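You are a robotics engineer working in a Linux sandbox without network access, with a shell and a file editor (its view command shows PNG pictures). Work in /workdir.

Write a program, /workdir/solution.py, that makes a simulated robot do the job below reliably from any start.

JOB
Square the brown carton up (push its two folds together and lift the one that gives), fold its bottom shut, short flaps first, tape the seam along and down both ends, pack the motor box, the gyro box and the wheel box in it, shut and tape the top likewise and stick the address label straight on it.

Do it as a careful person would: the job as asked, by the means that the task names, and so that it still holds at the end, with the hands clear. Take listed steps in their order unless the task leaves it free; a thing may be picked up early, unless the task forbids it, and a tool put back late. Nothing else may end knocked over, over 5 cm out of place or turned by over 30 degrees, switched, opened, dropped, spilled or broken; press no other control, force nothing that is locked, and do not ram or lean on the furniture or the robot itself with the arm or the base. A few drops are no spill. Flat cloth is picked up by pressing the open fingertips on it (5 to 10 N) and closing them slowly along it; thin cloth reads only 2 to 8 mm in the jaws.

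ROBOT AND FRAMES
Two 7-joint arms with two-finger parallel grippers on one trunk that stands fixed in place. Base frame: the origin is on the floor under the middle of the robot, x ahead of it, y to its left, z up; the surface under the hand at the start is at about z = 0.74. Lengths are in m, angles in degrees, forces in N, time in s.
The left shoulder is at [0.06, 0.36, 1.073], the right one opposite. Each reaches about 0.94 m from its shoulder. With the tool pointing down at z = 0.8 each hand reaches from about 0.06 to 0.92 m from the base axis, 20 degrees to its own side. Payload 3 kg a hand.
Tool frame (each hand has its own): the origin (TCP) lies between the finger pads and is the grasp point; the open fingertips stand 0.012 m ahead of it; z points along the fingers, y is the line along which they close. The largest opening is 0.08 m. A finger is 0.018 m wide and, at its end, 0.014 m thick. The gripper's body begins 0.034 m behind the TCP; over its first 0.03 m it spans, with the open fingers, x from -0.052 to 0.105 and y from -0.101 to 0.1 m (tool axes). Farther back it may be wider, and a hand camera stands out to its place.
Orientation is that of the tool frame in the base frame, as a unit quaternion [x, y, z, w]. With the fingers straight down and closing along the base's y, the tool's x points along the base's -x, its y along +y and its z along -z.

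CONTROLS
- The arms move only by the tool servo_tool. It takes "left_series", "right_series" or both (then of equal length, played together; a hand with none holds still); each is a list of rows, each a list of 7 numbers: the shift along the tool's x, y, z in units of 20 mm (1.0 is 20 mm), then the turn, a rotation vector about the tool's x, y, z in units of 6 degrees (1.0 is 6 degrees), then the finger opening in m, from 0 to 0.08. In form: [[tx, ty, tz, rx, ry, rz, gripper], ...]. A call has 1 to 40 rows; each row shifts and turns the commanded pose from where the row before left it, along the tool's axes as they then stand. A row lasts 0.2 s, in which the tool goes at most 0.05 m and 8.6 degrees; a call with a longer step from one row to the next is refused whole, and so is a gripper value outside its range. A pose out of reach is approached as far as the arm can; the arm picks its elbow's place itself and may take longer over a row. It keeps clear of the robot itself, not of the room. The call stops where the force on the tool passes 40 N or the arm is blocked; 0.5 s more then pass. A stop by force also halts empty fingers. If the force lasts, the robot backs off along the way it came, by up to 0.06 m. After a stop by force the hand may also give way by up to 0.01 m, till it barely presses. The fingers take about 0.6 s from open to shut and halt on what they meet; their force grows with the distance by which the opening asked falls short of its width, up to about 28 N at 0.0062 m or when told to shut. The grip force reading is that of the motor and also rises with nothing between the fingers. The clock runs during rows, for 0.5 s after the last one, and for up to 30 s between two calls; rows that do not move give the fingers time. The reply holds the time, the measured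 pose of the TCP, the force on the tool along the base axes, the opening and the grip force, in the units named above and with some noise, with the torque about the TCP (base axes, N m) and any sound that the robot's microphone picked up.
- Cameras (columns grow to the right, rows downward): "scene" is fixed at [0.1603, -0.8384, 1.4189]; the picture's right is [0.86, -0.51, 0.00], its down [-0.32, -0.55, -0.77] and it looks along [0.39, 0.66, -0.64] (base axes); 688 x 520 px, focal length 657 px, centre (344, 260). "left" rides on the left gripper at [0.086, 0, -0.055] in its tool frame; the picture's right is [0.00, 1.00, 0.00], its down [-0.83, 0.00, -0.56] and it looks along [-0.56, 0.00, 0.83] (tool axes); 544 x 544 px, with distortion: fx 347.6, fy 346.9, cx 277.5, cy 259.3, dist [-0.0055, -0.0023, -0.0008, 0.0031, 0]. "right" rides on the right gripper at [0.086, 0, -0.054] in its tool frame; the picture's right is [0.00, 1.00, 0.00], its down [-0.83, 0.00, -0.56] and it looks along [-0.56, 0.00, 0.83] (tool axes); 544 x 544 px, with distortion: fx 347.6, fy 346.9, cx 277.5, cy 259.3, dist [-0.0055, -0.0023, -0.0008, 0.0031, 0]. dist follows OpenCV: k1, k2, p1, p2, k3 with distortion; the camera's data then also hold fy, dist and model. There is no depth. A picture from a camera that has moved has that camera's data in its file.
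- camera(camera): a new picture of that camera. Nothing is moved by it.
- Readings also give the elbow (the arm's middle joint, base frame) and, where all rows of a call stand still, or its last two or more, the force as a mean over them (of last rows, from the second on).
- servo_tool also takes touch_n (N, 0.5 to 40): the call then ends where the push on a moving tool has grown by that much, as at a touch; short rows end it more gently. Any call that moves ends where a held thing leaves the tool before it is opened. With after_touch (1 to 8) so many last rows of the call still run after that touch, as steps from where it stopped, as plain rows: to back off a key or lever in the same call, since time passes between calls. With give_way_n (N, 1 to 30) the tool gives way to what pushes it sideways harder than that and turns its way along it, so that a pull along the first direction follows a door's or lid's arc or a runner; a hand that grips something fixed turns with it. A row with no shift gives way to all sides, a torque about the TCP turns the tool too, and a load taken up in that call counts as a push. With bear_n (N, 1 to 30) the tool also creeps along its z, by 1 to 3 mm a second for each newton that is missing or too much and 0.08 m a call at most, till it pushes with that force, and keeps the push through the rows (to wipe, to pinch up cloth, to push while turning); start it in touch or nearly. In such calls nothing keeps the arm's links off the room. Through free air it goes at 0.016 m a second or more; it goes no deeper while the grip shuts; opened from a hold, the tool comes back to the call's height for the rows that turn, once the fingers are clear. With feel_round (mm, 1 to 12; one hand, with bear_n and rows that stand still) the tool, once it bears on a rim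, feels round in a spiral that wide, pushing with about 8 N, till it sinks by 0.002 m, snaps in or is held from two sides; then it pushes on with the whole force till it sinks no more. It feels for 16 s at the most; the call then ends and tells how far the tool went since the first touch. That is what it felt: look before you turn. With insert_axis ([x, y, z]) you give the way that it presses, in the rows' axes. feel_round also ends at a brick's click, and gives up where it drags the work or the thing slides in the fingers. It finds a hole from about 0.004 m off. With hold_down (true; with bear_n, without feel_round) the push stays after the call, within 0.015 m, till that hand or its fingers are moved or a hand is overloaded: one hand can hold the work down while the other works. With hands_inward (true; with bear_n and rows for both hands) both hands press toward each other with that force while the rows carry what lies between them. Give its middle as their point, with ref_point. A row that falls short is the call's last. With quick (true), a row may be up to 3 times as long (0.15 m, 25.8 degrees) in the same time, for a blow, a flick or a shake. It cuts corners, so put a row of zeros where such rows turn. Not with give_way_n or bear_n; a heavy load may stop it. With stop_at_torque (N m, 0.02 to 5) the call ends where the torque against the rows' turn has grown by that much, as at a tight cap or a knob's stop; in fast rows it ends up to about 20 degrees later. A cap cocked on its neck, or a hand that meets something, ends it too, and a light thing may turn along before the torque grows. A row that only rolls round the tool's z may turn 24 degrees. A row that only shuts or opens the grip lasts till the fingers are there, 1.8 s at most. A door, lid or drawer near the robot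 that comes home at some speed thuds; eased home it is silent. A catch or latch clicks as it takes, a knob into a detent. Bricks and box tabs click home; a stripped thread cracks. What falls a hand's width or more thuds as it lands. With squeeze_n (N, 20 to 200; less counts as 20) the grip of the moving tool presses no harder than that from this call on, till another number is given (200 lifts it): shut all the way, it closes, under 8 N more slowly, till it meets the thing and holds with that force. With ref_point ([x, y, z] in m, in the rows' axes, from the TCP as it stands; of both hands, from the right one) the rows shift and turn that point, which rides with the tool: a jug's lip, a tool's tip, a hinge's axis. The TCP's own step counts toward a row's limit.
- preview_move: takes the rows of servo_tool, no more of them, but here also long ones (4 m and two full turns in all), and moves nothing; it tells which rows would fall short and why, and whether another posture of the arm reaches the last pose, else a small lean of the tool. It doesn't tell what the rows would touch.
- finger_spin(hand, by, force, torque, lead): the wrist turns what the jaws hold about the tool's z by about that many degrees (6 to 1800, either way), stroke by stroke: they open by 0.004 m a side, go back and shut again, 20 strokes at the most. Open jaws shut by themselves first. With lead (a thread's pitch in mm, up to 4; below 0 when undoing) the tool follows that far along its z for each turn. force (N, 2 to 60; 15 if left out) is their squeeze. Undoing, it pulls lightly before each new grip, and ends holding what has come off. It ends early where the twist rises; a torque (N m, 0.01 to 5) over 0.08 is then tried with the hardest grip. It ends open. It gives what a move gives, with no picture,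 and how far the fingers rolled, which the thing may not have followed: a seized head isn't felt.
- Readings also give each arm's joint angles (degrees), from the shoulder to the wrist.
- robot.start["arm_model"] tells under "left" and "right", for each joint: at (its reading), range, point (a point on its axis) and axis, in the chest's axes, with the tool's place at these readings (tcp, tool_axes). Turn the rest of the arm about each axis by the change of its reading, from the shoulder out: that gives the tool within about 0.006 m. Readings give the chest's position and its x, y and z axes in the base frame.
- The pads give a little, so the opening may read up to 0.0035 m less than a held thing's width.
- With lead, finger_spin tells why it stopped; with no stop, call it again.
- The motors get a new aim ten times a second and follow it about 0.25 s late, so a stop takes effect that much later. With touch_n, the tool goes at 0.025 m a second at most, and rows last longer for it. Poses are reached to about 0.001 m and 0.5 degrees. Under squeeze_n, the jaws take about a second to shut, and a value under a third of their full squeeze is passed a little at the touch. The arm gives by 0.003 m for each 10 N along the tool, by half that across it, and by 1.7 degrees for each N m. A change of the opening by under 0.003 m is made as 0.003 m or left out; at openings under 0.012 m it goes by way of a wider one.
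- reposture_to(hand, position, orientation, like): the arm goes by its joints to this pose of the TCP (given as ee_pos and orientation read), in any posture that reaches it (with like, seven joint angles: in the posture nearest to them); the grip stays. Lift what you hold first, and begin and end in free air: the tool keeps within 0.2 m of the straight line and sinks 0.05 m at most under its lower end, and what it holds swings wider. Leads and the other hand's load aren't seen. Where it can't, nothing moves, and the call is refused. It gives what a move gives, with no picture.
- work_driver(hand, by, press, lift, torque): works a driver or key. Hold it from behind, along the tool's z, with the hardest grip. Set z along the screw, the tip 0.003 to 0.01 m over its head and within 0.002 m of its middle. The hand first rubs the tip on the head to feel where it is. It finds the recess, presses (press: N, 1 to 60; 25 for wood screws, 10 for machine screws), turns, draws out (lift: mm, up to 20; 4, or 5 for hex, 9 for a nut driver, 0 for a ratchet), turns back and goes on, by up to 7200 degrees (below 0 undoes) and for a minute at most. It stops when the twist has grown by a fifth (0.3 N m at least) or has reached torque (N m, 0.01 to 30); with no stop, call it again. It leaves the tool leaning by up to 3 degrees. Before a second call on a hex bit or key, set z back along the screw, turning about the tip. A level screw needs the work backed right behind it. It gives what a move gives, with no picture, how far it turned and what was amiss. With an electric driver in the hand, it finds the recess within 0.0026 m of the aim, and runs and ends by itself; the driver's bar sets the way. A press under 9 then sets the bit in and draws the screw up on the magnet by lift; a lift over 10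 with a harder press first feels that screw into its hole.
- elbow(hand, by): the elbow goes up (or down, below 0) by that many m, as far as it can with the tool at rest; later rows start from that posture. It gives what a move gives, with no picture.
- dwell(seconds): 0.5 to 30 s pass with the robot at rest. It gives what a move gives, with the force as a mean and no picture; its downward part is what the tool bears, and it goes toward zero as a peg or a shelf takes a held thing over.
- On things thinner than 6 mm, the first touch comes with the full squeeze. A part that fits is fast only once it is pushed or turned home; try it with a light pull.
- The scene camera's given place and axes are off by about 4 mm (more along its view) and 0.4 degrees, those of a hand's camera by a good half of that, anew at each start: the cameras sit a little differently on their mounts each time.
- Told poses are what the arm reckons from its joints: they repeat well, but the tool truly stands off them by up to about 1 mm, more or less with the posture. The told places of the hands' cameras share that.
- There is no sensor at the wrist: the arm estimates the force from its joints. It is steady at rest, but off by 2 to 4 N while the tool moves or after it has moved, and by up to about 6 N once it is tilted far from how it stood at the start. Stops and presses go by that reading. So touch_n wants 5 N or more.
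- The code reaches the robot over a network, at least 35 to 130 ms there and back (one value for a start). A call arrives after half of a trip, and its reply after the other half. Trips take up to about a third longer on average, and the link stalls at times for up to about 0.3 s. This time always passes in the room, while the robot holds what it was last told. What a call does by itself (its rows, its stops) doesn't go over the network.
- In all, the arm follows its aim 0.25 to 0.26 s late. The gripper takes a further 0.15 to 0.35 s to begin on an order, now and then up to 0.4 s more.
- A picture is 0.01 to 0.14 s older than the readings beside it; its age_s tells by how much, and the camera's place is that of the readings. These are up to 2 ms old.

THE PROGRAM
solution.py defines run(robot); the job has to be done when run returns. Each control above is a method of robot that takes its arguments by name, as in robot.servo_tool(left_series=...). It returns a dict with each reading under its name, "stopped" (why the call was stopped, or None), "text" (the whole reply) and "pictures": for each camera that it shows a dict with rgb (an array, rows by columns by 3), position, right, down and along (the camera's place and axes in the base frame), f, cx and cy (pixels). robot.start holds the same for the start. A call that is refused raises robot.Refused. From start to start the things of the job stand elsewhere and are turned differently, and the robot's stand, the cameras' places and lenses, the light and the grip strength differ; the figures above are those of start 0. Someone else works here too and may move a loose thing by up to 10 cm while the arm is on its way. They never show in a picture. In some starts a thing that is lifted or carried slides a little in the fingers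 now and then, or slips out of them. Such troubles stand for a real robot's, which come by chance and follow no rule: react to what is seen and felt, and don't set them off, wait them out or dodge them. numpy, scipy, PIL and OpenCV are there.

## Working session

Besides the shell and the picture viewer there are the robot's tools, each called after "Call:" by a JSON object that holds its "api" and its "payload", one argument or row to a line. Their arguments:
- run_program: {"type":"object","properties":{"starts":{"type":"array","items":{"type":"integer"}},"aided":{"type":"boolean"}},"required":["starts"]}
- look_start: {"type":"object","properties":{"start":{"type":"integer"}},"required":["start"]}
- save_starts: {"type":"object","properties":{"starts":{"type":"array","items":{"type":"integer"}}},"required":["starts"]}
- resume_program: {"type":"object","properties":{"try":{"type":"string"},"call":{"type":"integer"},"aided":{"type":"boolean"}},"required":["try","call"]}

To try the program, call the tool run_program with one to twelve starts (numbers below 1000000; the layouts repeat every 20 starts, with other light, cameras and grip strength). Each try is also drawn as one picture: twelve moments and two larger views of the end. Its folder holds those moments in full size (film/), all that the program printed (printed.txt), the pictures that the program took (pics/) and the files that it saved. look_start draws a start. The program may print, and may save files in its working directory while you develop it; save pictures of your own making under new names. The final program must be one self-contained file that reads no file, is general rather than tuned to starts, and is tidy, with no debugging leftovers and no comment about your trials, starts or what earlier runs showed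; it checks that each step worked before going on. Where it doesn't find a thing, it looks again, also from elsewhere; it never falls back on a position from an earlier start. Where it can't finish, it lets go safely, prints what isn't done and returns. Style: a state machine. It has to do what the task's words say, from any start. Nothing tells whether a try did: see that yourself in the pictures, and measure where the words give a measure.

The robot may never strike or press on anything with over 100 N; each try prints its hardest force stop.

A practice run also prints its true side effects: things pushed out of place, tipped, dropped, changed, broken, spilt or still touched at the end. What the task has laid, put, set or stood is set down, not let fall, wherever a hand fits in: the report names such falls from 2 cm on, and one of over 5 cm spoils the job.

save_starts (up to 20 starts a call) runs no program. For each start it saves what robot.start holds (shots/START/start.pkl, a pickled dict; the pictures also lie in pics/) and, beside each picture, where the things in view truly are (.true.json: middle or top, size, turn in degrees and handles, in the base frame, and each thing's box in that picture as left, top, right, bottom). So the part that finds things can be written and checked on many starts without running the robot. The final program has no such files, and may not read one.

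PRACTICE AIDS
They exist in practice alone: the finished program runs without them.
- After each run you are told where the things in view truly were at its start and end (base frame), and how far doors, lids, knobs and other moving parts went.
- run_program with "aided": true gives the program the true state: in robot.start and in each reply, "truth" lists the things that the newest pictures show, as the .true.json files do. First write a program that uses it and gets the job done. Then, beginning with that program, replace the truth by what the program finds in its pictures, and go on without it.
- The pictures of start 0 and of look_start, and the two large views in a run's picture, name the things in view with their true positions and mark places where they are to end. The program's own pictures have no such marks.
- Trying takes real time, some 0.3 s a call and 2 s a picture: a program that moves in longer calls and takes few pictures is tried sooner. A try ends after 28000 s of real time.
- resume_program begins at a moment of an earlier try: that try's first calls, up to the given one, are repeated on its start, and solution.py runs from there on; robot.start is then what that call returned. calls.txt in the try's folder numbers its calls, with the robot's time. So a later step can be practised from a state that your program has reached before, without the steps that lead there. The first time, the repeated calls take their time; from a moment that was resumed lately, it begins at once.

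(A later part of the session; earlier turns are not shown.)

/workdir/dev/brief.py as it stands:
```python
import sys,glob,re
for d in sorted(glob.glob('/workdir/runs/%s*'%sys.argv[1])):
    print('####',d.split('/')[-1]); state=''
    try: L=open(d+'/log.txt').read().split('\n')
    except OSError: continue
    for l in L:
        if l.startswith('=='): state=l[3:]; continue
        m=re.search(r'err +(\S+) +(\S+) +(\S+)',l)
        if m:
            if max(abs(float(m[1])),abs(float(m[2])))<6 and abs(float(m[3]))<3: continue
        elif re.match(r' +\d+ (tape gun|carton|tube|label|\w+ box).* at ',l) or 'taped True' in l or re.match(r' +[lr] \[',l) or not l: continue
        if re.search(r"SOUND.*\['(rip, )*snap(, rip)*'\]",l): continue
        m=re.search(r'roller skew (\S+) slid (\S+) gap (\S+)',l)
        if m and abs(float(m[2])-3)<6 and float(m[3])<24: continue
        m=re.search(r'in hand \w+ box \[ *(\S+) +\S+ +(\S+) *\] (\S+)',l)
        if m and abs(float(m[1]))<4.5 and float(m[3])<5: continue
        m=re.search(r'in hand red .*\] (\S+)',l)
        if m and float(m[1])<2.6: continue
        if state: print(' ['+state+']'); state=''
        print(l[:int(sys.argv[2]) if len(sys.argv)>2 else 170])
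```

Call:
{"api": "run_program", "payload": {
  "starts": [83,89,90,93,94,95,100,101,71,72],
  "aided": true
}}

```text
start 83: the program ran to its end; ended at 808 s after 417 calls; force stops 0; side effects: parcel wheels was dropped, not set down; picture: runs/105_start83/film.png
truly, at the start (base frame, m): brown carton middle [0.412, -0.197, 0.742], turned -111.0 degrees; motor box middle [0.349, -0.014, 0.758], turned 5.0 degrees; brown carton inside top [0.376, -0.184, 0.811], turned -111.0 degrees; gyro box middle [0.351, 0.104, 0.753], turned -38.0 degrees; wheel box middle [0.46, 0.068, 0.755], turned 69.0 degrees; address label middle [0.558, -0.007, 0.815], turned -116.0 degrees; red tape gun middle [0.437, -0.499, 0.769], turned -7.0 degrees; brown carton back top flap middle [0.438, -0.352, 0.75], turned to 0.0 degrees (shut 90.0, open 0.0); brown carton front top flap middle [0.486, -0.225, 0.742], turned to 0.0 degrees (shut 90.0, open 0.0); brown carton back wall middle [0.364, -0.324, 0.75], turned to 178.0 degrees (shut 90.0, open 0.0); brown carton left top flap middle [0.492, -0.198, 0.748], turned to 0.0 degrees (shut 90.0, open 0.0); label feeder middle [0.592, -0.024, 0.777], turned -116.0 degrees; carton leaflet middle [0.802, -0.236, 0.873], turned -85.0 degrees; new propeller middle [0.449, -0.66, 0.765], turned 0.0 degrees; brown carton left wall middle [0.422, -0.172, 0.748], turned to 2.0 degrees (shut 90.0, open 0.0); brown carton back bottom flap middle [0.29, -0.295, 0.75], turned to 0.0 degrees (shut 90.0, open 0.0)
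truly, at the end (base frame, m): brown carton middle [0.507, -0.217, 0.786], turned 9.0 degrees; motor box middle [0.482, -0.295, 0.765], turned 10.0 degrees; brown carton inside top [0.518, -0.285, 0.748], turned 9.0 degrees; gyro box middle [0.482, -0.291, 0.796], turned -171.0 degrees; wheel box middle [0.561, -0.27, 0.762], turned -171.0 degrees; address label middle [0.558, -0.007, 0.815], turned -116.0 degrees; brown carton back top flap middle [0.539, -0.378, 0.854], turned to -48.4 degrees (shut 90.0, open 0.0); brown carton left top flap middle [0.425, -0.3, 0.862], turned to -0.0 degrees (shut 90.0, open 0.0); red tape gun middle [0.442, -0.5, 0.769], turned -7.0 degrees; new propeller middle [0.449, -0.66, 0.765], turned 0.0 degrees; brown carton back wall middle [0.535, -0.353, 0.786], turned to 92.9 degrees (shut 90.0, open 0.0); brown carton left wall middle [0.425, -0.3, 0.786], turned to 87.1 degrees (shut 90.0, open 0.0); brown carton right top flap middle [0.617, -0.269, 0.862], turned to -0.0 degrees (shut 90.0, open 0.0); brown carton front top flap middle [0.503, -0.192, 0.854], turned to -47.6 degrees (shut 90.0, open 0.0); brown carton back bottom flap middle [0.53, -0.319, 0.742], turned to 90.0 degrees (shut 90.0, open 0.0); brown carton left bottom flap middle [0.459, -0.293, 0.746], turned to 89.8 degrees (shut 90.0, open 0.0)
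truly, parts that move: brown carton back top flap turns from 90 (shut) to 0 (open) degrees: 0 at the start, -85.1 to 1.6 on the way, -48.4 at the end; brown carton front top flap turns from 90 (shut) to 0 (open) degrees: 0 at the start, -83.8 to 1.2 on the way, -47.6 at the end; brown carton back wall turns from 90 (shut) to 0 (open) degrees: 178 at the start, 53.6 to 178 on the way, 92.9 at the end; brown carton left top flap turns from 90 (shut) to 0 (open) degrees: 0 at the start, 0 to 0 on the way, -0 at the end; brown carton left wall turns from 90 (shut) to 0 (open) degrees: 2 at the start, 2 to 126.4 on the way, 87.1 at the end; brown carton back bottom flap turns from 90 (shut) to 0 (open) degrees: 0 at the start, -1.5 to 90.5 on the way, 90 at the end; brown carton left bottom flap turns from 90 (shut) to 0 (open) degrees: 0 at the start, 0 to 148.5 on the way, 89.8 at the end; brown carton front bottom flap turns from 90 (shut) to 0 (open) degrees: 0 at the start, -1.4 to 90.4 on the way, 90.2 at the end

start 89: the program ran to its end; ended at 1032 s after 493 calls; force stops 1, the hardest at 46 N; side effects: none; picture: runs/105_start89/film.png
truly, at the start (base frame, m): motor box middle [0.33, 0.179, 0.758], turned -30.0 degrees; brown carton inside top [0.353, -0.067, 0.811], turned -82.0 degrees; gyro box middle [0.378, 0.26, 0.753], turned 171.0 degrees; wheel box middle [0.455, 0.127, 0.755], turned 27.0 degrees; address label middle [0.579, 0.188, 0.815], turned -115.0 degrees; brown carton back top flap middle [0.487, -0.185, 0.75], turned to 0.0 degrees (shut 90.0, open 0.0); brown carton front top flap middle [0.469, -0.051, 0.742], turned to 0.0 degrees (shut 90.0, open 0.0); label feeder middle [0.613, 0.172, 0.777], turned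 -115.0 degrees; brown carton right top flap middle [0.487, -0.213, 0.744], turned to -0.0 degrees (shut 90.0, open 0.0); brown carton left top flap middle [0.462, -0.024, 0.748], turned to 0.0 degrees (shut 90.0, open 0.0); brown carton back wall middle [0.409, -0.195, 0.75], turned to 178.0 degrees (shut 90.0, open 0.0); brown carton right wall middle [0.412, -0.223, 0.744], turned to 2.0 degrees (shut 90.0, open 0.0); brown carton left wall middle [0.387, -0.034, 0.748], turned to 2.0 degrees (shut 90.0, open 0.0); red tape gun middle [0.54, -0.335, 0.769], turned 1.0 degrees; carton leaflet middle [0.809, -0.067, 0.873], turned -90.0 degrees; brown carton back bottom flap middle [0.33, -0.206, 0.75], turned to 0.0 degrees (shut 90.0, open 0.0)
truly, at the end (base frame, m): brown carton middle [0.467, 0.017, 0.786], turned 22.0 degrees; address label middle [0.589, 0.219, 0.815], turned -150.0 degrees; new propeller middle [0.449, -0.51, 0.765], turned 0.0 degrees; thick washer middle [0.354, -0.602, 0.751], turned 90.0 degrees; label feeder middle [0.613, 0.172, 0.777], turned -115.0 degrees; brown carton front top flap middle [0.479, -0.015, 0.831], turned to 90.3 degrees (shut 90.0, open 0.0); knurled nut middle [0.354, -0.654, 0.753], turned 90.0 degrees; spinner cone middle [0.354, -0.714, 0.771], turned 90.0 degrees; brown carton right top flap middle [0.552, -0.024, 0.827], turned to 90.0 degrees (shut 90.0, open 0.0); red tape gun middle [0.546, -0.334, 0.769], turned 1.0 degrees; brown carton left top flap middle [0.436, -0.07, 0.827], turned to 90.0 degrees (shut 90.0, open 0.0); brown carton back top flap middle [0.509, -0.079, 0.831], turned to 90.1 degrees (shut 90.0, open 0.0); brown carton right wall middle [0.584, -0.011, 0.786], turned to 88.7 degrees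 (shut 90.0, open 0.0); brown carton front bottom flap middle [0.479, -0.015, 0.742], turned to 90.1 degrees (shut 90.0, open 0.0); broken propeller middle [0.671, -0.673, 0.745], turned -82.0 degrees; brown carton left wall middle [0.404, -0.084, 0.786], turned to 88.7 degrees (shut 90.0, open 0.0)
truly, parts that move: brown carton back top flap turns from 90 (shut) to 0 (open) degrees: 0 at the start, -89.9 to 90.4 on the way, 90.1 at the end; brown carton front top flap turns from 90 (shut) to 0 (open) degrees: 0 at the start, -89.1 to 90.4 on the way, 90.3 at the end; brown carton right top flap turns from 90 (shut) to 0 (open) degrees: -0 at the start, -0 to 101.2 on the way, 90 at the end; brown carton left top flap turns from 90 (shut) to 0 (open) degrees: 0 at the start, 0 to 104 on the way, 90 at the end; brown carton back wall turns from 90 (shut) to 0 (open) degrees: 178 at the start, 52.1 to 178 on the way, 91.3 at the end; brown carton right wall turns from 90 (shut) to 0 (open) degrees: 2 at the start, 2 to 127.9 on the way, 88.7 at the end; brown carton left wall turns from 90 (shut) to 0 (open) degrees: 2 at the start, 2 to 127.9 on the way, 88.7 at the end; brown carton back bottom flap turns from 90 (shut) to 0 (open) degrees: 0 at the start, -1.6 to 90.5 on the way, 90.1 at the end

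start 90: the program ran to its end; ended at 1178 s after 558 calls; force stops 1, the hardest at 40 N; side effects: none; picture: runs/105_start90/film.png
truly, at the start (base frame, m): brown carton middle [0.54, -0.151, 0.742], turned -100.0 degrees; motor box middle [0.33, -0.038, 0.758], turned 9.0 degrees; brown carton inside top [0.502, -0.144, 0.811], turned -100.0 degrees; gyro box middle [0.334, 0.056, 0.753], turned 173.0 degrees; wheel box middle [0.422, 0.136, 0.755], turned -86.0 degrees; address label middle [0.576, 0.076, 0.815], turned -78.0 degrees; brown carton back top flap middle [0.593, -0.298, 0.75], turned to 0.0 degrees (shut 90.0, open 0.0); carton leaflet middle [0.779, -0.232, 0.873], turned -90.0 degrees; brown carton back wall middle [0.516, -0.284, 0.75], turned to 178.0 degrees (shut 90.0, open 0.0); brown carton right wall middle [0.511, -0.311, 0.744], turned to 2.0 degrees (shut 90.0, open 0.0); red tape gun middle [0.49, -0.454, 0.769], turned 12.0 degrees; brown carton front top flap middle [0.618, -0.165, 0.742], turned to 0.0 degrees (shut 90.0, open 0.0); label feeder middle [0.613, 0.084, 0.777], turned -78.0 degrees; brown carton back bottom flap middle [0.438, -0.27, 0.75], turned to 0.0 degrees (shut 90.0, open 0.0); brown carton right bottom flap middle [0.437, -0.298, 0.744], turned to -0.0 degrees (shut 90.0, open 0.0); brown carton left top flap middle [0.619, -0.137, 0.748], turned to 0.0 degrees (shut 90.0, open 0.0)
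truly, at the end (base frame, m): brown carton middle [0.451, -0.047, 0.786], turned 18.0 degrees; address label middle [0.471, -0.081, 0.833], turned -72.0 degrees; red tape gun middle [0.475, -0.458, 0.769], turned 13.0 degrees; new propeller middle [0.449, -0.61, 0.765], turned 0.0 degrees; label feeder middle [0.613, 0.084, 0.777], turned -78.0 degrees; thick washer middle [0.354, -0.702, 0.751], turned 90.0 degrees; brown carton front top flap middle [0.462, -0.08, 0.831], turned to 90.3 degrees (shut 90.0, open 0.0); knurled nut middle [0.354, -0.754, 0.753], turned 90.0 degrees; brown carton right top flap middle [0.534, -0.094, 0.827], turned to 89.9 degrees (shut 90.0, open 0.0); spinner cone middle [0.354, -0.814, 0.771], turned 90.0 degrees; brown carton left top flap middle [0.414, -0.131, 0.827], turned to 89.9 degrees (shut 90.0, open 0.0)
truly, parts that move: brown carton back top flap turns from 90 (shut) to 0 (open) degrees: 0 at the start, -89.6 to 90.4 on the way, 89.9 at the end; brown carton back wall turns from 90 (shut) to 0 (open) degrees: 178 at the start, 53.2 to 178 on the way, 91.5 at the end; brown carton right wall turns from 90 (shut) to 0 (open) degrees: 2 at the start, 2 to 126.8 on the way, 88.5 at the end; brown carton front top flap turns from 90 (shut) to 0 (open) degrees: 0 at the start, -88.6 to 90.4 on the way, 90.3 at the end; brown carton back bottom flap turns from 90 (shut) to 0 (open) degrees: 0 at the start, -1.5 to 90.4 on the way, 90 at the end; brown carton right bottom flap turns from 90 (shut) to 0 (open) degrees: -0 at the start, -0 to 152.6 on the way, 89.7 at the end; brown carton left top flap turns from 90 (shut) to 0 (open) degrees: 0 at the start, 0 to 103.8 on the way, 89.9 at the end; brown carton left bottom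 flap turns from 90 (shut) to 0 (open) degrees: 0 at the start, 0 to 154.1 on the way, 89.7 at the end

start 93: the program ran to its end; ended at 801 s after 405 calls; force stops 0; side effects: none; picture: runs/105_start93/film.png
truly, at the start (base frame, m): brown carton middle [0.519, -0.192, 0.742], turned -117.0 degrees; motor box middle [0.322, -0.079, 0.758], turned -124.0 degrees; brown carton inside top [0.485, -0.175, 0.811], turned -117.0 degrees; gyro box middle [0.306, 0.072, 0.753], turned 11.0 degrees; wheel box middle [0.467, 0.067, 0.755], turned -70.0 degrees; address label middle [0.584, 0.052, 0.815], turned -103.0 degrees; label feeder middle [0.621, 0.044, 0.777], turned -103.0 degrees; brown carton back wall middle [0.458, -0.312, 0.75], turned to 178.0 degrees (shut 90.0, open 0.0); brown carton back top flap middle [0.528, -0.349, 0.75], turned to 0.0 degrees (shut 90.0, open 0.0); brown carton right top flap middle [0.512, -0.371, 0.744], turned to -0.0 degrees (shut 90.0, open 0.0); brown carton right wall middle [0.445, -0.337, 0.744], turned to 2.0 degrees (shut 90.0, open 0.0); brown carton front top flap middle [0.59, -0.229, 0.742], turned to 0.0 degrees (shut 90.0, open 0.0); brown carton left top flap middle [0.599, -0.202, 0.748], turned to 0.0 degrees (shut 90.0, open 0.0); brown carton left wall middle [0.532, -0.168, 0.748], turned to 2.0 degrees (shut 90.0, open 0.0); brown carton back bottom flap middle [0.387, -0.276, 0.75], turned to 0.0 degrees (shut 90.0, open 0.0); brown carton right bottom flap middle [0.378, -0.302, 0.744], turned to -0.0 degrees (shut 90.0, open 0.0)
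truly, at the end (base frame, m): brown carton middle [0.471, -0.096, 0.786], turned 20.0 degrees; new propeller middle [0.449, -0.66, 0.765], turned 0.0 degrees; brown carton back top flap middle [0.513, -0.199, 0.852], turned to 52.1 degrees (shut 90.0, open 0.0); label feeder middle [0.621, 0.044, 0.777], turned -103.0 degrees; thick washer middle [0.354, -0.752, 0.751], turned 90.0 degrees; red tape gun middle [0.672, -0.3, 0.789], turned -100.0 degrees; brown carton left top flap middle [0.438, -0.181, 0.828], turned to 87.9 degrees (shut 90.0, open 0.0); brown carton back wall middle [0.523, -0.225, 0.786], turned to 91.5 degrees (shut 90.0, open 0.0); brown carton front top flap middle [0.481, -0.121, 0.852], turned to 52.3 degrees (shut 90.0, open 0.0); yellow video lead middle [0.63, 0.425, 0.743]; brown carton left wall middle [0.406, -0.194, 0.786], turned to 88.5 degrees (shut 90.0, open 0.0)
truly, parts that move: brown carton back wall turns from 90 (shut) to 0 (open) degrees: 178 at the start, 50.9 to 178 on the way, 91.5 at the end; brown carton back top flap turns from 90 (shut) to 0 (open) degrees: 0 at the start, -89 to 90.4 on the way, 52.1 at the end; brown carton right top flap turns from 90 (shut) to 0 (open) degrees: -0 at the start, -0 to 97.6 on the way, 90 at the end; brown carton right wall turns from 90 (shut) to 0 (open) degrees: 2 at the start, 2 to 129.1 on the way, 88.5 at the end; brown carton front top flap turns from 90 (shut) to 0 (open) degrees: 0 at the start, -89.1 to 90.4 on the way, 52.3 at the end; brown carton left top flap turns from 90 (shut) to 0 (open) degrees: 0 at the start, 0 to 103.9 on the way, 87.9 at the end; brown carton left wall turns from 90 (shut) to 0 (open) degrees: 2 at the start, 2 to 129.1 on the way, 88.5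 at the end; brown carton back bottom flap turns from 90 (shut) to 0 (open) degrees: 0 at the start, -1.5 to 90.5 on the way, 90.1 at the end

start 94: the program ran to its end; ended at 1065 s after 513 calls; force stops 1, the hardest at 40 N; side effects: none; picture: runs/105_start94/film.png
truly, at the start (base frame, m): brown carton middle [0.451, -0.052, 0.742], turned -111.0 degrees; motor box middle [0.435, 0.248, 0.758], turned -165.0 degrees; brown carton inside top [0.415, -0.038, 0.811], turned -111.0 degrees; gyro box middle [0.339, 0.238, 0.753], turned 61.0 degrees; wheel box middle [0.358, 0.141, 0.755], turned 167.0 degrees; address label middle [0.562, 0.187, 0.815], turned -53.0 degrees; brown carton back top flap middle [0.475, -0.206, 0.75], turned to 0.0 degrees (shut 90.0, open 0.0); brown carton back wall middle [0.402, -0.178, 0.75], turned to 178.0 degrees (shut 90.0, open 0.0); brown carton front top flap middle [0.525, -0.081, 0.742], turned to 0.0 degrees (shut 90.0, open 0.0); label feeder middle [0.592, 0.21, 0.777], turned -53.0 degrees; brown carton left top flap middle [0.531, -0.054, 0.748], turned to 0.0 degrees (shut 90.0, open 0.0); brown carton left wall middle [0.461, -0.026, 0.748], turned to 2.0 degrees (shut 90.0, open 0.0); red tape gun middle [0.471, -0.362, 0.769], turned -7.0 degrees; brown carton back bottom flap middle [0.328, -0.149, 0.75], turned to 0.0 degrees (shut 90.0, open 0.0); brown carton right bottom flap middle [0.322, -0.176, 0.744], turned to -0.0 degrees (shut 90.0, open 0.0); brown carton front bottom flap middle [0.378, -0.023, 0.742], turned to 0.0 degrees (shut 90.0, open 0.0)
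truly, at the end (base frame, m): brown carton middle [0.428, -0.01, 0.786], turned 24.0 degrees; address label middle [0.446, -0.044, 0.833], turned -65.0 degrees; new propeller middle [0.449, -0.51, 0.765], turned 0.0 degrees; label feeder middle [0.592, 0.21, 0.777], turned -53.0 degrees; thick washer middle [0.354, -0.602, 0.751], turned 90.0 degrees; red tape gun middle [0.458, -0.361, 0.769], turned -6.0 degrees; knurled nut middle [0.354, -0.654, 0.753], turned 90.0 degrees; brown carton front top flap middle [0.442, -0.042, 0.831], turned to 90.2 degrees (shut 90.0, open 0.0); spinner cone middle [0.354, -0.714, 0.771], turned 90.0 degrees; brown carton right top flap middle [0.515, -0.048, 0.827], turned to 89.9 degrees (shut 90.0, open 0.0); brown carton right wall middle [0.546, -0.033, 0.786], turned to 88.5 degrees (shut 90.0, open 0.0); brown carton left top flap middle [0.4, -0.097, 0.827], turned to 89.8 degrees (shut 90.0, open 0.0); brown carton back top flap middle [0.473, -0.104, 0.831], turned to 89.9 degrees (shut 90.0, open 0.0); broken propeller middle [0.671, -0.673, 0.745], turned -82.0 degrees; brown carton front bottom flap middle [0.442, -0.042, 0.742], turned to 90.0 degrees (shut 90.0, open 0.0)
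truly, parts that move: brown carton back top flap turns from 90 (shut) to 0 (open) degrees: 0 at the start, -88.4 to 90.4 on the way, 89.9 at the end; brown carton back wall turns from 90 (shut) to 0 (open) degrees: 178 at the start, 54.5 to 178 on the way, 91.5 at the end; brown carton front top flap turns from 90 (shut) to 0 (open) degrees: 0 at the start, -89.4 to 90.4 on the way, 90.2 at the end; brown carton left top flap turns from 90 (shut) to 0 (open) degrees: 0 at the start, 0 to 99.9 on the way, 89.8 at the end; brown carton left wall turns from 90 (shut) to 0 (open) degrees: 2 at the start, 2 to 125.5 on the way, 88.5 at the end; brown carton back bottom flap turns from 90 (shut) to 0 (open) degrees: 0 at the start, -1.5 to 90.6 on the way, 90 at the end; brown carton right bottom flap turns from 90 (shut) to 0 (open) degrees: -0 at the start, -0 to 153.7 on the way, 89.7 at the end; brown carton front bottom flap turns from 90 (shut) to 0 (open) degrees: 0 at the start, -1.3 to 90.6 on the way, 90 at the end

start 95: the program ran to its end; ended at 202 s after 142 calls; force stops 0; side effects: none; picture: runs/105_start95/film.png
truly, at the start (base frame, m): motor box middle [0.341, 0.057, 0.758], turned 18.0 degrees; brown carton inside top [0.289, -0.104, 0.811], turned -88.0 degrees; gyro box middle [0.36, 0.184, 0.753], turned 96.0 degrees; wheel box middle [0.457, 0.165, 0.755], turned -121.0 degrees; address label middle [0.566, 0.121, 0.815], turned -72.0 degrees; label feeder middle [0.602, 0.133, 0.777], turned -72.0 degrees; brown carton back top flap middle [0.412, -0.234, 0.75], turned to 0.0 degrees (shut 90.0, open 0.0); brown carton right top flap middle [0.409, -0.262, 0.744], turned to -0.0 degrees (shut 90.0, open 0.0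); brown carton front top flap middle [0.407, -0.1, 0.742], turned to 0.0 degrees (shut 90.0, open 0.0); carton leaflet middle [0.786, -0.199, 0.873], turned -81.0 degrees; brown carton back wall middle [0.333, -0.237, 0.75], turned to 178.0 degrees (shut 90.0, open 0.0); brown carton left top flap middle [0.402, -0.072, 0.748], turned to 0.0 degrees (shut 90.0, open 0.0); red tape gun middle [0.454, -0.432, 0.769], turned -7.0 degrees; brown carton right wall middle [0.334, -0.265, 0.744], turned to 2.0 degrees (shut 90.0, open 0.0); brown carton left wall middle [0.327, -0.075, 0.748], turned to 2.0 degrees (shut 90.0, open 0.0); brown carton back bottom flap middle [0.254, -0.24, 0.75], turned to 0.0 degrees (shut 90.0, open 0.0)
truly, at the end (base frame, m): brown carton middle [0.435, -0.133, 0.742], turned -41.0 degrees; motor box middle [0.341, 0.057, 0.758], turned 18.0 degrees; gyro box middle [0.36, 0.184, 0.753], turned 96.0 degrees; wheel box middle [0.455, 0.176, 0.755], turned -165.0 degrees; address label middle [0.566, 0.121, 0.815], turned -72.0 degrees; new propeller middle [0.449, -0.56, 0.765], turned 0.0 degrees; red tape gun middle [0.454, -0.432, 0.769], turned -7.0 degrees; label feeder middle [0.602, 0.133, 0.777], turned -72.0 degrees; thick washer middle [0.354, -0.652, 0.751], turned 90.0 degrees; brown carton back bottom flap middle [0.409, -0.215, 0.876], turned to 0.0 degrees (shut 90.0, open 0.0); brown carton right bottom flap middle [0.472, -0.264, 0.809], turned to -0.0 degrees (shut 90.0, open 0.0); brown carton left top flap middle [0.423, -0.024, 0.81], turned to -0.0 degrees (shut 90.0, open 0.0); knurled nut middle [0.354, -0.704, 0.753], turned 90.0 degrees; brown carton back top flap middle [0.512, -0.094, 0.876], turned to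 0.0 degrees (shut 90.0, open 0.0); spinner cone middle [0.354, -0.764, 0.771], turned 90.0 degrees; brown carton back wall middle [0.46, -0.155, 0.876], turned to 104.1 degrees (shut 90.0, open 0.0)
truly, parts that move: brown carton back top flap turns from 90 (shut) to 0 (open) degrees: 0 at the start, 0 to 0 on the way, 0 at the end; brown carton right top flap turns from 90 (shut) to 0 (open) degrees: -0 at the start, -0 to -0 on the way, -0 at the end; brown carton front top flap turns from 90 (shut) to 0 (open) degrees: 0 at the start, 0 to 0.1 on the way, 0.1 at the end; brown carton back wall turns from 90 (shut) to 0 (open) degrees: 178 at the start, 57.9 to 178 on the way, 104.1 at the end; brown carton left top flap turns from 90 (shut) to 0 (open) degrees: 0 at the start, 0 to 0 on the way, -0 at the end; brown carton right wall turns from 90 (shut) to 0 (open) degrees: 2 at the start, 2 to 122.1 on the way, 75.9 at the end; brown carton left wall turns from 90 (shut) to 0 (open) degrees: 2 at the start, 2 to 122.1 on the way, 75.9 at the end; brown carton back bottom flap turns from 90 (shut) to 0 (open) degrees: 0 at the start, 0 to 0 on the way, 0 at the end

start 100: the program ran to its end; ended at 996 s after 475 calls; force stops 0; side effects: none; picture: runs/105_start100/film.png
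truly, at the start (base frame, m): brown carton middle [0.479, -0.247, 0.742], turned -110.0 degrees; motor box middle [0.318, -0.075, 0.758], turned 129.0 degrees; brown carton inside top [0.443, -0.234, 0.811], turned -110.0 degrees; gyro box middle [0.344, 0.023, 0.753], turned 149.0 degrees; wheel box middle [0.497, -0.043, 0.755], turned 80.0 degrees; address label middle [0.575, -0.051, 0.815], turned -88.0 degrees; brown carton back top flap middle [0.507, -0.401, 0.75], turned to 0.0 degrees (shut 90.0, open 0.0); red tape gun middle [0.544, -0.534, 0.769], turned -4.0 degrees; brown carton right top flap middle [0.494, -0.426, 0.744], turned to -0.0 degrees (shut 90.0, open 0.0); brown carton back wall middle [0.433, -0.374, 0.75], turned to 178.0 degrees (shut 90.0, open 0.0); brown carton right wall middle [0.423, -0.4, 0.744], turned to 2.0 degrees (shut 90.0, open 0.0); brown carton back bottom flap middle [0.358, -0.347, 0.75], turned to 0.0 degrees (shut 90.0, open 0.0); brown carton right bottom flap middle [0.352, -0.374, 0.744], turned to -0.0 degrees (shut 90.0, open 0.0); brown carton front top flap middle [0.553, -0.274, 0.742], turned to 0.0 degrees (shut 90.0, open 0.0); brown carton left top flap middle [0.559, -0.247, 0.748], turned to 0.0 degrees (shut 90.0, open 0.0); label feeder middle [0.613, -0.049, 0.777], turned -88.0 degrees
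truly, at the end (base frame, m): brown carton middle [0.458, -0.203, 0.786], turned 25.0 degrees; address label middle [0.471, -0.237, 0.833], turned -64.0 degrees; red tape gun middle [0.547, -0.536, 0.769], turned -4.0 degrees; brown carton left top flap middle [0.433, -0.291, 0.827], turned to 89.8 degrees (shut 90.0, open 0.0); brown carton back top flap middle [0.506, -0.296, 0.831], turned to 89.9 degrees (shut 90.0, open 0.0); brown carton back wall middle [0.521, -0.327, 0.786], turned to 91.5 degrees (shut 90.0, open 0.0); brown carton left wall middle [0.402, -0.307, 0.786], turned to 88.5 degrees (shut 90.0, open 0.0); new propeller middle [0.449, -0.71, 0.765], turned 0.0 degrees; brown carton front top flap middle [0.473, -0.234, 0.831], turned to 90.2 degrees (shut 90.0, open 0.0); brown carton right top flap middle [0.546, -0.239, 0.827], turned to 89.8 degrees (shut 90.0, open 0.0); brown carton right wall middle [0.577, -0.224, 0.786], turned to 88.5 degrees (shut 90.0, open 0.0); thick washer middle [0.354, -0.802, 0.751], turned 90.0 degrees
truly, parts that move: brown carton back top flap turns from 90 (shut) to 0 (open) degrees: 0 at the start, -84.2 to 90.4 on the way, 89.9 at the end; brown carton right top flap turns from 90 (shut) to 0 (open) degrees: -0 at the start, -0 to 101 on the way, 89.8 at the end; brown carton back wall turns from 90 (shut) to 0 (open) degrees: 178 at the start, 54 to 178 on the way, 91.5 at the end; brown carton right wall turns from 90 (shut) to 0 (open) degrees: 2 at the start, 2 to 126 on the way, 88.5 at the end; brown carton back bottom flap turns from 90 (shut) to 0 (open) degrees: 0 at the start, -1.6 to 90.6 on the way, 90 at the end; brown carton right bottom flap turns from 90 (shut) to 0 (open) degrees: -0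 at the start, -0 to 151.8 on the way, 89.7 at the end; brown carton front top flap turns from 90 (shut) to 0 (open) degrees: 0 at the start, -84.1 to 90.4 on the way, 90.2 at the end; brown carton left top flap turns from 90 (shut) to 0 (open) degrees: 0 at the start, 0 to 97.9 on the way, 89.8 at the end

start 101: the program ran to its end; ended at 254 s after 184 calls; force stops 2, the hardest at 40 N; side effects: none; picture: runs/105_start101/film.png
truly, at the start (base frame, m): brown carton middle [0.47, -0.267, 0.742], turned -1.0 degrees; motor box middle [0.328, -0.058, 0.758], turned 0.0 degrees; brown carton inside top [0.469, -0.306, 0.811], turned -1.0 degrees; gyro box middle [0.294, 0.057, 0.753], turned -123.0 degrees; wheel box middle [0.472, -0.012, 0.755], turned -122.0 degrees; address label middle [0.593, -0.069, 0.815], turned -91.0 degrees; label feeder middle [0.631, -0.069, 0.777], turned -91.0 degrees; brown carton left bottom flap middle [0.441, -0.342, 0.748], turned to 0.0 degrees (shut 90.0, open 0.0); brown carton front bottom flap middle [0.468, -0.346, 0.742], turned to 0.0 degrees (shut 90.0, open 0.0); brown carton left wall middle [0.442, -0.267, 0.748], turned to 2.0 degrees (shut 90.0, open 0.0); brown carton back top flap middle [0.606, -0.19, 0.75], turned to 0.0 degrees (shut 90.0, open 0.0); red tape gun middle [0.541, -0.554, 0.769], turned 10.0 degrees; brown carton back bottom flap middle [0.603, -0.349, 0.75], turned to 0.0 degrees (shut 90.0, open 0.0); brown carton left top flap middle [0.443, -0.192, 0.748], turned to 0.0 degrees (shut 90.0, open 0.0); brown carton front top flap middle [0.471, -0.188, 0.742], turned to 0.0 degrees (shut 90.0, open 0.0); carton leaflet middle [0.832, -0.253, 0.873], turned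 -90.0 degrees
truly, at the end (base frame, m): brown carton middle [0.45, -0.237, 0.742], turned -36.0 degrees; motor box middle [0.328, -0.058, 0.758], turned 0.0 degrees; gyro box middle [0.294, 0.057, 0.753], turned -123.0 degrees; wheel box middle [0.474, -0.005, 0.755], turned -154.0 degrees; address label middle [0.593, -0.069, 0.815], turned -91.0 degrees; brown carton back bottom flap middle [0.435, -0.324, 0.873], turned to 1.5 degrees (shut 90.0, open 0.0); brown carton right bottom flap middle [0.499, -0.367, 0.807], turned to 0.0 degrees (shut 90.0, open 0.0); brown carton back wall middle [0.482, -0.261, 0.874], turned to 107.5 degrees (shut 90.0, open 0.0); red tape gun middle [0.541, -0.554, 0.769], turned 10.0 degrees; brown carton right wall middle [0.544, -0.306, 0.808], turned to 72.5 degrees (shut 90.0, open 0.0); new propeller middle [0.449, -0.71, 0.765], turned 0.0 degrees; brown carton back top flap middle [0.529, -0.197, 0.874], turned to 0.0 degrees (shut 90.0, open 0.0); brown carton left bottom flap middle [0.343, -0.252, 0.809], turned to -0.0 degrees (shut 90.0, open 0.0); brown carton front bottom flap middle [0.403, -0.3, 0.742], turned to 0.2 degrees (shut 90.0, open 0.0); yellow video lead middle [0.63, 0.375, 0.743]; brown carton right top flap middle [0.588, -0.246, 0.807], turned to -0.0 degrees (shut 90.0, open 0.0)
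truly, parts that move: brown carton left bottom flap turns from 90 (shut) to 0 (open) degrees: 0 at the start, 0 to 0 on the way, -0 at the end; brown carton front bottom flap turns from 90 (shut) to 0 (open) degrees: 0 at the start, 0 to 0.2 on the way, 0.2 at the end; brown carton left wall turns from 90 (shut) to 0 (open) degrees: 2 at the start, 2 to 122 on the way, 72.5 at the end; brown carton back top flap turns from 90 (shut) to 0 (open) degrees: 0 at the start, 0 to 0 on the way, 0 at the end; brown carton back bottom flap turns from 90 (shut) to 0 (open) degrees: 0 at the start, 0 to 1.5 on the way, 1.5 at the end; brown carton left top flap turns from 90 (shut) to 0 (open) degrees: 0 at the start, 0 to 0 on the way, -0 at the end; brown carton front top flap turns from 90 (shut) to 0 (open) degrees: 0 at the start, 0 to 0.4 on the way, 0.4 at the end; brown carton back wall turns from 90 (shut) to 0 (open) degrees: 178 at the start, 58 to 178 on the way, 107.5 at the end

start 71: the program ran to its end; ended at 1075 s after 498 calls; force stops 3, the hardest at 40 N; side effects: none; picture: runs/105_start71/film.png
truly, at the start (base frame, m): motor box middle [0.583, -0.055, 0.758], turned -111.0 degrees; brown carton inside top [0.385, -0.122, 0.811], turned -90.0 degrees; gyro box middle [0.323, 0.13, 0.753], turned 126.0 degrees; wheel box middle [0.467, 0.164, 0.755], turned 139.0 degrees; address label middle [0.547, 0.08, 0.815], turned -90.0 degrees; label feeder middle [0.585, 0.08, 0.777], turned -90.0 degrees; red tape gun middle [0.453, -0.476, 0.769], turned 2.0 degrees; brown carton right top flap middle [0.499, -0.285, 0.744], turned to -0.0 degrees (shut 90.0, open 0.0); brown carton back top flap middle [0.503, -0.257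, 0.75], turned to 0.0 degrees (shut 90.0, open 0.0); brown carton back wall middle [0.424, -0.257, 0.75], turned to 178.0 degrees (shut 90.0, open 0.0); carton leaflet middle [0.818, -0.21, 0.873], turned -90.0 degrees; brown carton back bottom flap middle [0.345, -0.257, 0.75], turned to 0.0 degrees (shut 90.0, open 0.0); yellow video plug middle [0.747, 0.452, 0.746], turned -90.0 degrees; brown carton front top flap middle [0.503, -0.122, 0.742], turned to 0.0 degrees (shut 90.0, open 0.0); yellow video lead middle [0.63, 0.475, 0.743]; new propeller middle [0.449, -0.61, 0.765], turned 0.0 degrees
truly, at the end (base frame, m): brown carton middle [0.513, -0.128, 0.786], turned 12.0 degrees; address label middle [0.522, -0.161, 0.833], turned -77.0 degrees; red tape gun middle [0.442, -0.476, 0.769], turned 3.0 degrees; new propeller middle [0.449, -0.61, 0.765], turned 0.0 degrees; label feeder middle [0.585, 0.08, 0.777], turned -90.0 degrees; thick washer middle [0.354, -0.702, 0.751], turned 90.0 degrees; brown carton back top flap middle [0.538, -0.229, 0.831], turned to 89.9 degrees (shut 90.0, open 0.0); brown carton left top flap middle [0.468, -0.208, 0.827], turned to 89.8 degrees (shut 90.0, open 0.0); brown carton back wall middle [0.546, -0.263, 0.786], turned to 91.6 degrees (shut 90.0, open 0.0); knurled nut middle [0.354, -0.754, 0.753], turned 90.0 degrees; brown carton left wall middle [0.435, -0.217, 0.786], turned to 88.4 degrees (shut 90.0, open 0.0); spinner cone middle [0.354, -0.814, 0.771], turned 90.0 degrees; brown carton front top flap middle [0.52, -0.162, 0.831], turned to 90.2 degrees (shut 90.0, open 0.0); brown carton right top flap middle [0.59, -0.183, 0.827], turned to 89.8 degrees (shut 90.0, open 0.0)
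truly, parts that move: brown carton right top flap turns from 90 (shut) to 0 (open) degrees: -0 at the start, -0 to 96.9 on the way, 89.8 at the end; brown carton back top flap turns from 90 (shut) to 0 (open) degrees: 0 at the start, -84.1 to 90.4 on the way, 89.9 at the end; brown carton back wall turns from 90 (shut) to 0 (open) degrees: 178 at the start, 51 to 178 on the way, 91.6 at the end; brown carton back bottom flap turns from 90 (shut) to 0 (open) degrees: 0 at the start, -1.6 to 90.4 on the way, 90 at the end; brown carton front top flap turns from 90 (shut) to 0 (open) degrees: 0 at the start, -89.8 to 90.4 on the way, 90.2 at the end; brown carton left wall turns from 90 (shut) to 0 (open) degrees: 2 at the start, 2 to 129.1 on the way, 88.4 at the end; brown carton left top flap turns from 90 (shut) to 0 (open) degrees: 0 at the start, 0 to 103.8 on the way, 89.8 at the end; brown carton left bottom flap turns from 90 (shut) to 0 (open) degrees: 0 at the start, 0 to 152 on the way, 89.7 at the end

start 72: the program ran to its end; ended at 1060 s after 497 calls; force stops 0; side effects: none; picture: runs/105_start72/film.png
truly, at the start (base frame, m): motor box middle [0.374, 0.034, 0.758], turned 130.0 degrees; brown carton inside top [0.362, -0.146, 0.811], turned -94.0 degrees; gyro box middle [0.375, 0.146, 0.753], turned 137.0 degrees; wheel box middle [0.479, 0.035, 0.755], turned -137.0 degrees; address label middle [0.621, 0.048, 0.815], turned -94.0 degrees; brown carton back top flap middle [0.47, -0.289, 0.75], turned to 0.0 degrees (shut 90.0, open 0.0); brown carton right top flap middle [0.464, -0.317, 0.744], turned to -0.0 degrees (shut 90.0, open 0.0); red tape gun middle [0.551, -0.476, 0.769], turned -9.0 degrees;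 brown carton back wall middle [0.391, -0.284, 0.75], turned to 178.0 degrees (shut 90.0, open 0.0); brown carton right wall middle [0.389, -0.311, 0.744], turned to 2.0 degrees (shut 90.0, open 0.0); label feeder middle [0.659, 0.045, 0.777], turned -94.0 degrees; brown carton front top flap middle [0.48, -0.155, 0.742], turned to 0.0 degrees (shut 90.0, open 0.0); brown carton right bottom flap middle [0.314, -0.306, 0.744], turned to -0.0 degrees (shut 90.0, open 0.0); brown carton back bottom flap middle [0.312, -0.278, 0.75], turned to 0.0 degrees (shut 90.0, open 0.0); brown carton left top flap middle [0.478, -0.127, 0.748], turned to 0.0 degrees (shut 90.0, open 0.0); brown carton left wall middle [0.403, -0.122, 0.748], turned to 2.0 degrees (shut 90.0, open 0.0)
truly, at the end (base frame, m): brown carton middle [0.501, -0.104, 0.786], turned 18.0 degrees; address label middle [0.521, -0.138, 0.833], turned -71.0 degrees; new propeller middle [0.499, -0.61, 0.765], turned 0.0 degrees; red tape gun middle [0.54, -0.473, 0.769], turned -8.0 degrees; thick washer middle [0.404, -0.702, 0.751], turned 90.0 degrees; knurled nut middle [0.404, -0.754, 0.753], turned 90.0 degrees; brown carton back top flap middle [0.537, -0.203, 0.831], turned to 89.9 degrees (shut 90.0, open 0.0); brown carton left top flap middle [0.465, -0.188, 0.827], turned to 89.9 degrees (shut 90.0, open 0.0); label feeder middle [0.659, 0.045, 0.777], turned -94.0 degrees; brown carton back wall middle [0.547, -0.235, 0.786], turned to 91.5 degrees (shut 90.0, open 0.0); spinner cone middle [0.404, -0.814, 0.771], turned 90.0 degrees; brown carton left wall middle [0.432, -0.2, 0.786], turned to 88.5 degrees (shut 90.0, open 0.0)
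truly, parts that move: brown carton back top flap turns from 90 (shut) to 0 (open) degrees: 0 at the start, -87.9 to 90.4 on the way, 89.9 at the end; brown carton right top flap turns from 90 (shut) to 0 (open) degrees: -0 at the start, -0 to 97.7 on the way, 89.9 at the end; brown carton back wall turns from 90 (shut) to 0 (open) degrees: 178 at the start, 49.3 to 178 on the way, 91.5 at the end; brown carton right wall turns from 90 (shut) to 0 (open) degrees: 2 at the start, 2 to 130.7 on the way, 88.5 at the end; brown carton front top flap turns from 90 (shut) to 0 (open) degrees: 0 at the start, -89.3 to 90.4 on the way, 90.3 at the end; brown carton right bottom flap turns from 90 (shut) to 0 (open) degrees: -0 at the start, -0 to 156.1 on the way, 89.7 at the end; brown carton back bottom flap turns from 90 (shut) to 0 (open) degrees: 0 at the start, -1.7 to 90.5 on the way, 90 at the end; brown carton left top flap turns from 90 (shut) to 0 (open) degrees: 0 at the start, 0 to 103.8 on the way, 89.9 at the end
```

```bash
cd /workdir; python3 dev/brief.py 105 190 | grep -v "^ *[0-9]* t="
```

```text
#### 105_start100
 [place_flat call 27 t=40]
   33 carton at 0.460 -0.313 -107 err  -0.6   5.1   3.1 q0.87
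 [tape call 177 t=357]
   roller skew 0 slid 3.7 gap 26.4
 [put_gun_back call 204 t=414]
   gun in hand [-9.  0. -1.] [-10.   0.   1.]
 [tape call 384 t=800]
   roller skew 0 slid 3.5 gap 26.0
 [put_gun_back call 411 t=857]
   gun in hand [-8. -0. -1.] [-9. -0. -2.]
 [check_label call 465 t=977]
end 475 996.2 not done: []
#### 105_start101
 [place_tube call 73 t=140]
place_tube: the carton is not square
 [survey call 82 t=150]
   92 carton at 0.458 -0.260 55 err -48.3 -14.5 -88.8 q0.70
 [place_flat call 98 t=173]
   101 carton at 0.490 -0.292 144 err  -3.7 -21.6  -0.2 q0.89
   STOP 102 stopped in row 8 (right hand): the force on the tool passed its limit at 40 N (the readings are from after the stop); the commanded pose is now the measured one
place_flat: a move was stopped in row 8 (right hand): the force on the tool passed its limit at 40 N
 [survey call 106 t=181]
   116 fit_shape: the carton was not found q0.66
survey: the carton was not found
 [survey call 120 t=193]
   130 fit_shape: the carton was not found q0.68
survey: the carton was not found
 [survey call 134 t=204]
   144 carton at 0.460 -0.262 56 err -46.2 -14.7 -87.9 q0.70
 [place_flat call 148 t=222]
   151 carton at 0.492 -0.290 144 err  -3.6 -18.4  -0.4 q0.90
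   STOP 152 stopped in row 8 (right hand): the force on the tool passed its limit at 40 N (the readings are from after the stop); the commanded pose is now the measured one
place_flat: a move was stopped in row 8 (right hand): the force on the tool passed its limit at 40 N
 [survey call 156 t=230]
   166 fit_shape: the carton was not found q0.68
survey: the carton was not found
 [survey call 170 t=242]
   180 fit_shape: the carton was not found q0.69
survey: the carton was not found
end 184 253.7 not done: ['square the carton up', 'fold the bottom shut', 'tape the bottom', 'pack the motor box', 'pack the gyro box', 'pack the wheel box', 'fold the top shut', 'tape the to
#### 105_start71
 [make_room call 13 t=15]
   STOP 19 stopped in row 3 (left hand): the force on the tool passed its limit at 40 N (the readings are from after the stop); the commanded pose is now the measured one
   STOP 20 stopped in row 17 (left hand): the force on the tool passed its limit at 40 N (the readings are from after the stop); the commanded pose is now the measured one
 [make_room call 26 t=41]
   STOP 32 stopped in row 2 (left hand): the force on the tool passed its limit at 40 N (the readings are from after the stop); the commanded pose is now the measured one
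 [place_flat call 51 t=95]
   57 carton at 0.432 -0.191 -90 err   0.4   7.8   0.1 q0.87
 [place_flat call 62 t=111]
   68 carton at 0.450 -0.158 -66 err  -7.5  -0.4   3.8 q0.90
 [hold_shut call 176 t=374]
   188 carton at 0.545 -0.218 6 flaps 90 90 90 90 (91 93 90 90) err  -2.1   7.9  -0.4 sh 87.1 q0.92
 [tape call 199 t=421]
   in hand red [-0.1 -1.6  2.9] 3.2 q0.80 
 [put_gun_back call 227 t=480]
   gun in hand [-4. -0.  0.] [-4.  0.  1.]
 [tape call 404 t=869]
   roller skew 1 slid 0.9 gap 24.1
 [put_gun_back call 433 t=929]
   gun in hand [-3.  0. -1.] [-3.  0.  2.]
   in hand red [-0.1  1.1  3.1] 3.4 q0.80 
 [check_label call 488 t=1055]
end 498 1075.2 not done: []
#### 105_start72
 [survey call 1 t=1]
   11 motor box at 0.371 0.036 133 err   3.5   1.3   3.2 q0.69
 [place_flat call 60 t=116]
   66 carton at 0.401 -0.219 -90 err   1.3   5.3   3.8 q0.87
 [put_gun_back call 226 t=475]
   gun in hand [-2. -0. -1.] [-3. -0. -1.]
 [put_gun_back call 432 t=915]
   gun in hand [-2.  1. -2.] [-3.  0. -1.]
 [check_label call 487 t=1040]
end 497 1060.3 not done: []
#### 105_start83
 [place_flat call 37 t=56]
   43 carton at 0.384 -0.264 -105 err   3.8  -2.1   5.9 q0.90
 [place_flat call 48 t=76]
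   54 carton at 0.449 -0.247 -32 err   9.8  -1.5   4.3 q0.90
 [tape call 202 t=411]
   roller skew 0 slid 5.1 gap 28.2
 [put_gun_back call 229 t=471]
   gun in hand [-13.   1.  -0.] [-14.   1.  -1.]
 [check_tape call 239 t=495]
   249 taped False
   254 taped False
 [pack call 336 t=680]
   STOP 351 stopped in row 5 (left hand): the held thing left the tool; the commanded pose is now the measured one
pack: a thing has slipped out of the fingers
 [pack call 355 t=706]
   NOTE 370 ['left hand out of reach, approached as far as the arm can: row 35 (row 35: the arm is stretched; short by 0.011 m and 2.0 degrees)']
   NOTE 372 ['left hand out of reach, approached as far as the arm can: row 25 (row 25: the arm is stretched; short by 0.012 m and 0.0 degrees)']
   NOTE 373 ['left hand out of reach, approached as far as the arm can: row 3 (row 3: the arm is stretched; short by 0.016 m and 0.0 degrees)']
pack: the left hand fell short
 [pack call 377 t=750]
   SOUND 378 ['thud']
   NOTE 378 ['left hand out of reach, approached as far as the arm can: row 1 (row 1: the arm is stretched; short by 0.012 m and 0.0 degrees)']
   388 fit_shape: the wheel box was not found q-0.11
   391 fit_shape: the wheel box was not found q-0.42
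   394 fit_shape: the wheel box was not found q-0.22
pack: the wheel box was not found
 [pack call 398 t=781]
   407 fit_shape: the wheel box was not found q-0.34
   410 fit_shape: the wheel box was not found q0.00
   413 fit_shape: the wheel box was not found q-0.38
pack: the wheel box was not found
end 417 808.0 not done: ['pack the wheel box', 'fold the top shut', 'tape the top', 'stick the label on']
#### 105_start89
 [tape call 178 t=371]
   roller skew 1 slid 4.3 gap 27.2
 [put_gun_back call 205 t=430]
   gun in hand [-11.  -0.   0.] [-12.   0.   0.]
 [fold_short_flaps call 326 t=670]
   STOP 337 stopped in row 20 (right hand): the force on the tool passed its limit at 46 N (the readings are from after the stop); the commanded pose is now the measured one
fold_short_flaps: a move was stopped in row 20 (right hand): the force on the tool passed its limit at 46 N
 [tape call 398 t=842]
   roller skew 1 slid 4.5 gap 27.2
 [put_gun_back call 425 t=902]
   gun in hand [-11.  -0.  -1.] [-12.   0.   1.]
   NOTE 432 ['left hand out of reach, approached as far as the arm can: row 5 (row 5: joint 6, 7 at its end (1 is at the shoulder); short by 0.042 m and 1.0 degrees)']
 [take_label call 447 t=940]
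   454 label feeder at 0.610 0.192 -43 err  -4.2   5.3  16.9 q0.70
take_label: the label feeder has moved
 [take_label call 458 t=958]
   465 label feeder at 0.612 0.190 -43 err  -1.7   5.1  16.6 q0.65
take_label: the label feeder has moved
 [take_label call 469 t=978]
   474 label feeder at 0.610 0.184 -57 err   3.0   1.1   3.0 q0.64
   477 label feeder at 0.610 0.191 -42 err  -2.8   4.4  17.9 q0.65
take_label: the label feeder has moved
 [take_label call 481 t=1002]
   488 label feeder at 0.610 0.192 -43 err  -4.3   5.3  17.5 q0.68
take_label: the label feeder has moved
end 493 1031.7 not done: ['stick the label on']
#### 105_start90
 [place_flat call 38 t=71]
   44 carton at 0.535 -0.216 -100 err  -4.2   6.5  -0.2 q0.88
 [put_gun_back call 204 t=438]
   gun in hand [-4. -0. -1.] [-4. -0. -0.]
 [pack call 277 t=601]
   STOP 293 stopped in row 11 (left hand): the held thing left the tool; the commanded pose is now the measured one
   SOUND 293 ['thud']
   STOP 294 stopped in row 20 (left hand): the force on the tool passed its limit at 40 N (the readings are from after the stop); the commanded pose is now the measured one
pack: a thing has slipped out of the fingers
 [tape call 403 t=869]
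   gun in hand [-0.  0.  7.] [-1.  0. 13.]
   in hand red [-1.2  0.  11. ] 12.2 q0.76 
tape: the tape gun has tipped in the fingers
 [put_gun_back call 411 t=881]
   gun in hand [-1.  0.  7.] [-1. -0. 13.]
   in hand red [-1.   1.3 10. ] 11.1 q0.76 
 [check_tape call 420 t=905]
   430 taped False
   435 taped False
   440 taped False
check_tape: the tape does not hold the seam from end to end
 [check_label call 548 t=1158]
end 558 1177.8 not done: []
#### 105_start93
 [place_flat call 38 t=68]
   44 carton at 0.494 -0.257 -113 err   0.3   6.7   3.8 q0.87
 [tape call 160 t=337]
   roller skew 4 slid 2.8 gap 27.2
 [put_gun_back call 188 t=396]
   STOP 189 stopped in row 8 (right hand): the held thing left the tool; the commanded pose is now the measured one
   SOUND 189 ['thud']
put_gun_back: a thing has slipped out of the fingers
 [take_gun call 352 t=748]
   355 fit_shape: the tape gun was not found q0.03
   358 fit_shape: the tape gun was not found q0.00
   361 fit_shape: the tape gun was not found q-1.00
take_gun: the tape gun was not found
 [take_gun call 365 t=762]
   368 fit_shape: the tape gun was not found q0.00
   371 fit_shape: the tape gun was not found q0.00
   374 fit_shape: the tape gun was not found q-1.00
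take_gun: the tape gun was not found
 [take_gun call 378 t=774]
   381 fit_shape: the tape gun was not found q0.00
   384 fit_shape: the tape gun was not found q0.00
   387 fit_shape: the tape gun was not found q-1.00
take_gun: the tape gun was not found
 [take_gun call 391 t=785]
   394 fit_shape: the tape gun was not found q0.00
   397 fit_shape: the tape gun was not found q0.00
   400 fit_shape: the tape gun was not found q-1.00
take_gun: the tape gun was not found
end 405 801.0 not done: ['tape the top', 'stick the label on']
#### 105_start94
 [make_room call 14 t=16]
   STOP 20 stopped in row 8 (left hand): the force on the tool passed its limit at 40 N (the readings are from after the stop); the commanded pose is now the measured one
 [place_flat call 28 t=45]
   34 carton at 0.426 -0.111 -107 err  -5.3  -1.9   3.5 q0.89
 [place_flat call 39 t=65]
   45 carton at 0.470 -0.112 -64 err   9.0  -2.2   5.0 q0.91
 [place_flat call 50 t=82]
   56 carton at 0.472 -0.111 -51 err   7.6  -2.1   4.1 q0.91
 [place_flat call 61 t=97]
   67 carton at 0.470 -0.108 -40 err   7.1  -1.4   4.0 q0.91
 [tape call 215 t=428]
   in hand red [-0.1 -1.1  2.5] 2.7 q0.82 
 [put_gun_back call 243 t=484]
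   in hand red [-0.1  1.4  2.7] 3.0 q0.81 
 [tape call 420 t=866]
   in hand red [-0.1 -0.8  2.5] 2.8 q0.82 
 [check_label call 503 t=1046]
end 513 1065.3 not done: []
#### 105_start95
 [make_room call 25 t=36]
   NOTE 33 ['left hand out of reach, approached as far as the arm can: row 3 (row 3: joint 6, 7 at its end (1 is at the shoulder); short by 0.011 m and 0.0 degrees)']
 [place_flat call 40 t=64]
   46 carton at 0.326 -0.181 -82 err   9.7  -4.5   5.6 q0.90
 [place_tube call 76 t=145]
place_tube: the carton is not square
 [survey call 85 t=154]
   95 fit_shape: the carton was not found q0.61
survey: the carton was not found
 [survey call 99 t=166]
   109 fit_shape: the carton was not found q0.59
survey: the carton was not found
 [survey call 113 t=176]
   123 fit_shape: the carton was not found q0.60
survey: the carton was not found
 [survey call 127 t=186]
   137 fit_shape: the carton was not found q0.61
survey: the carton was not found
end 142 202.4 not done: ['square the carton up', 'fold the bottom shut', 'tape the bottom', 'pack the motor box', 'pack the gyro box', 'pack the wheel box', 'fold the top shut', 'tape the to
```

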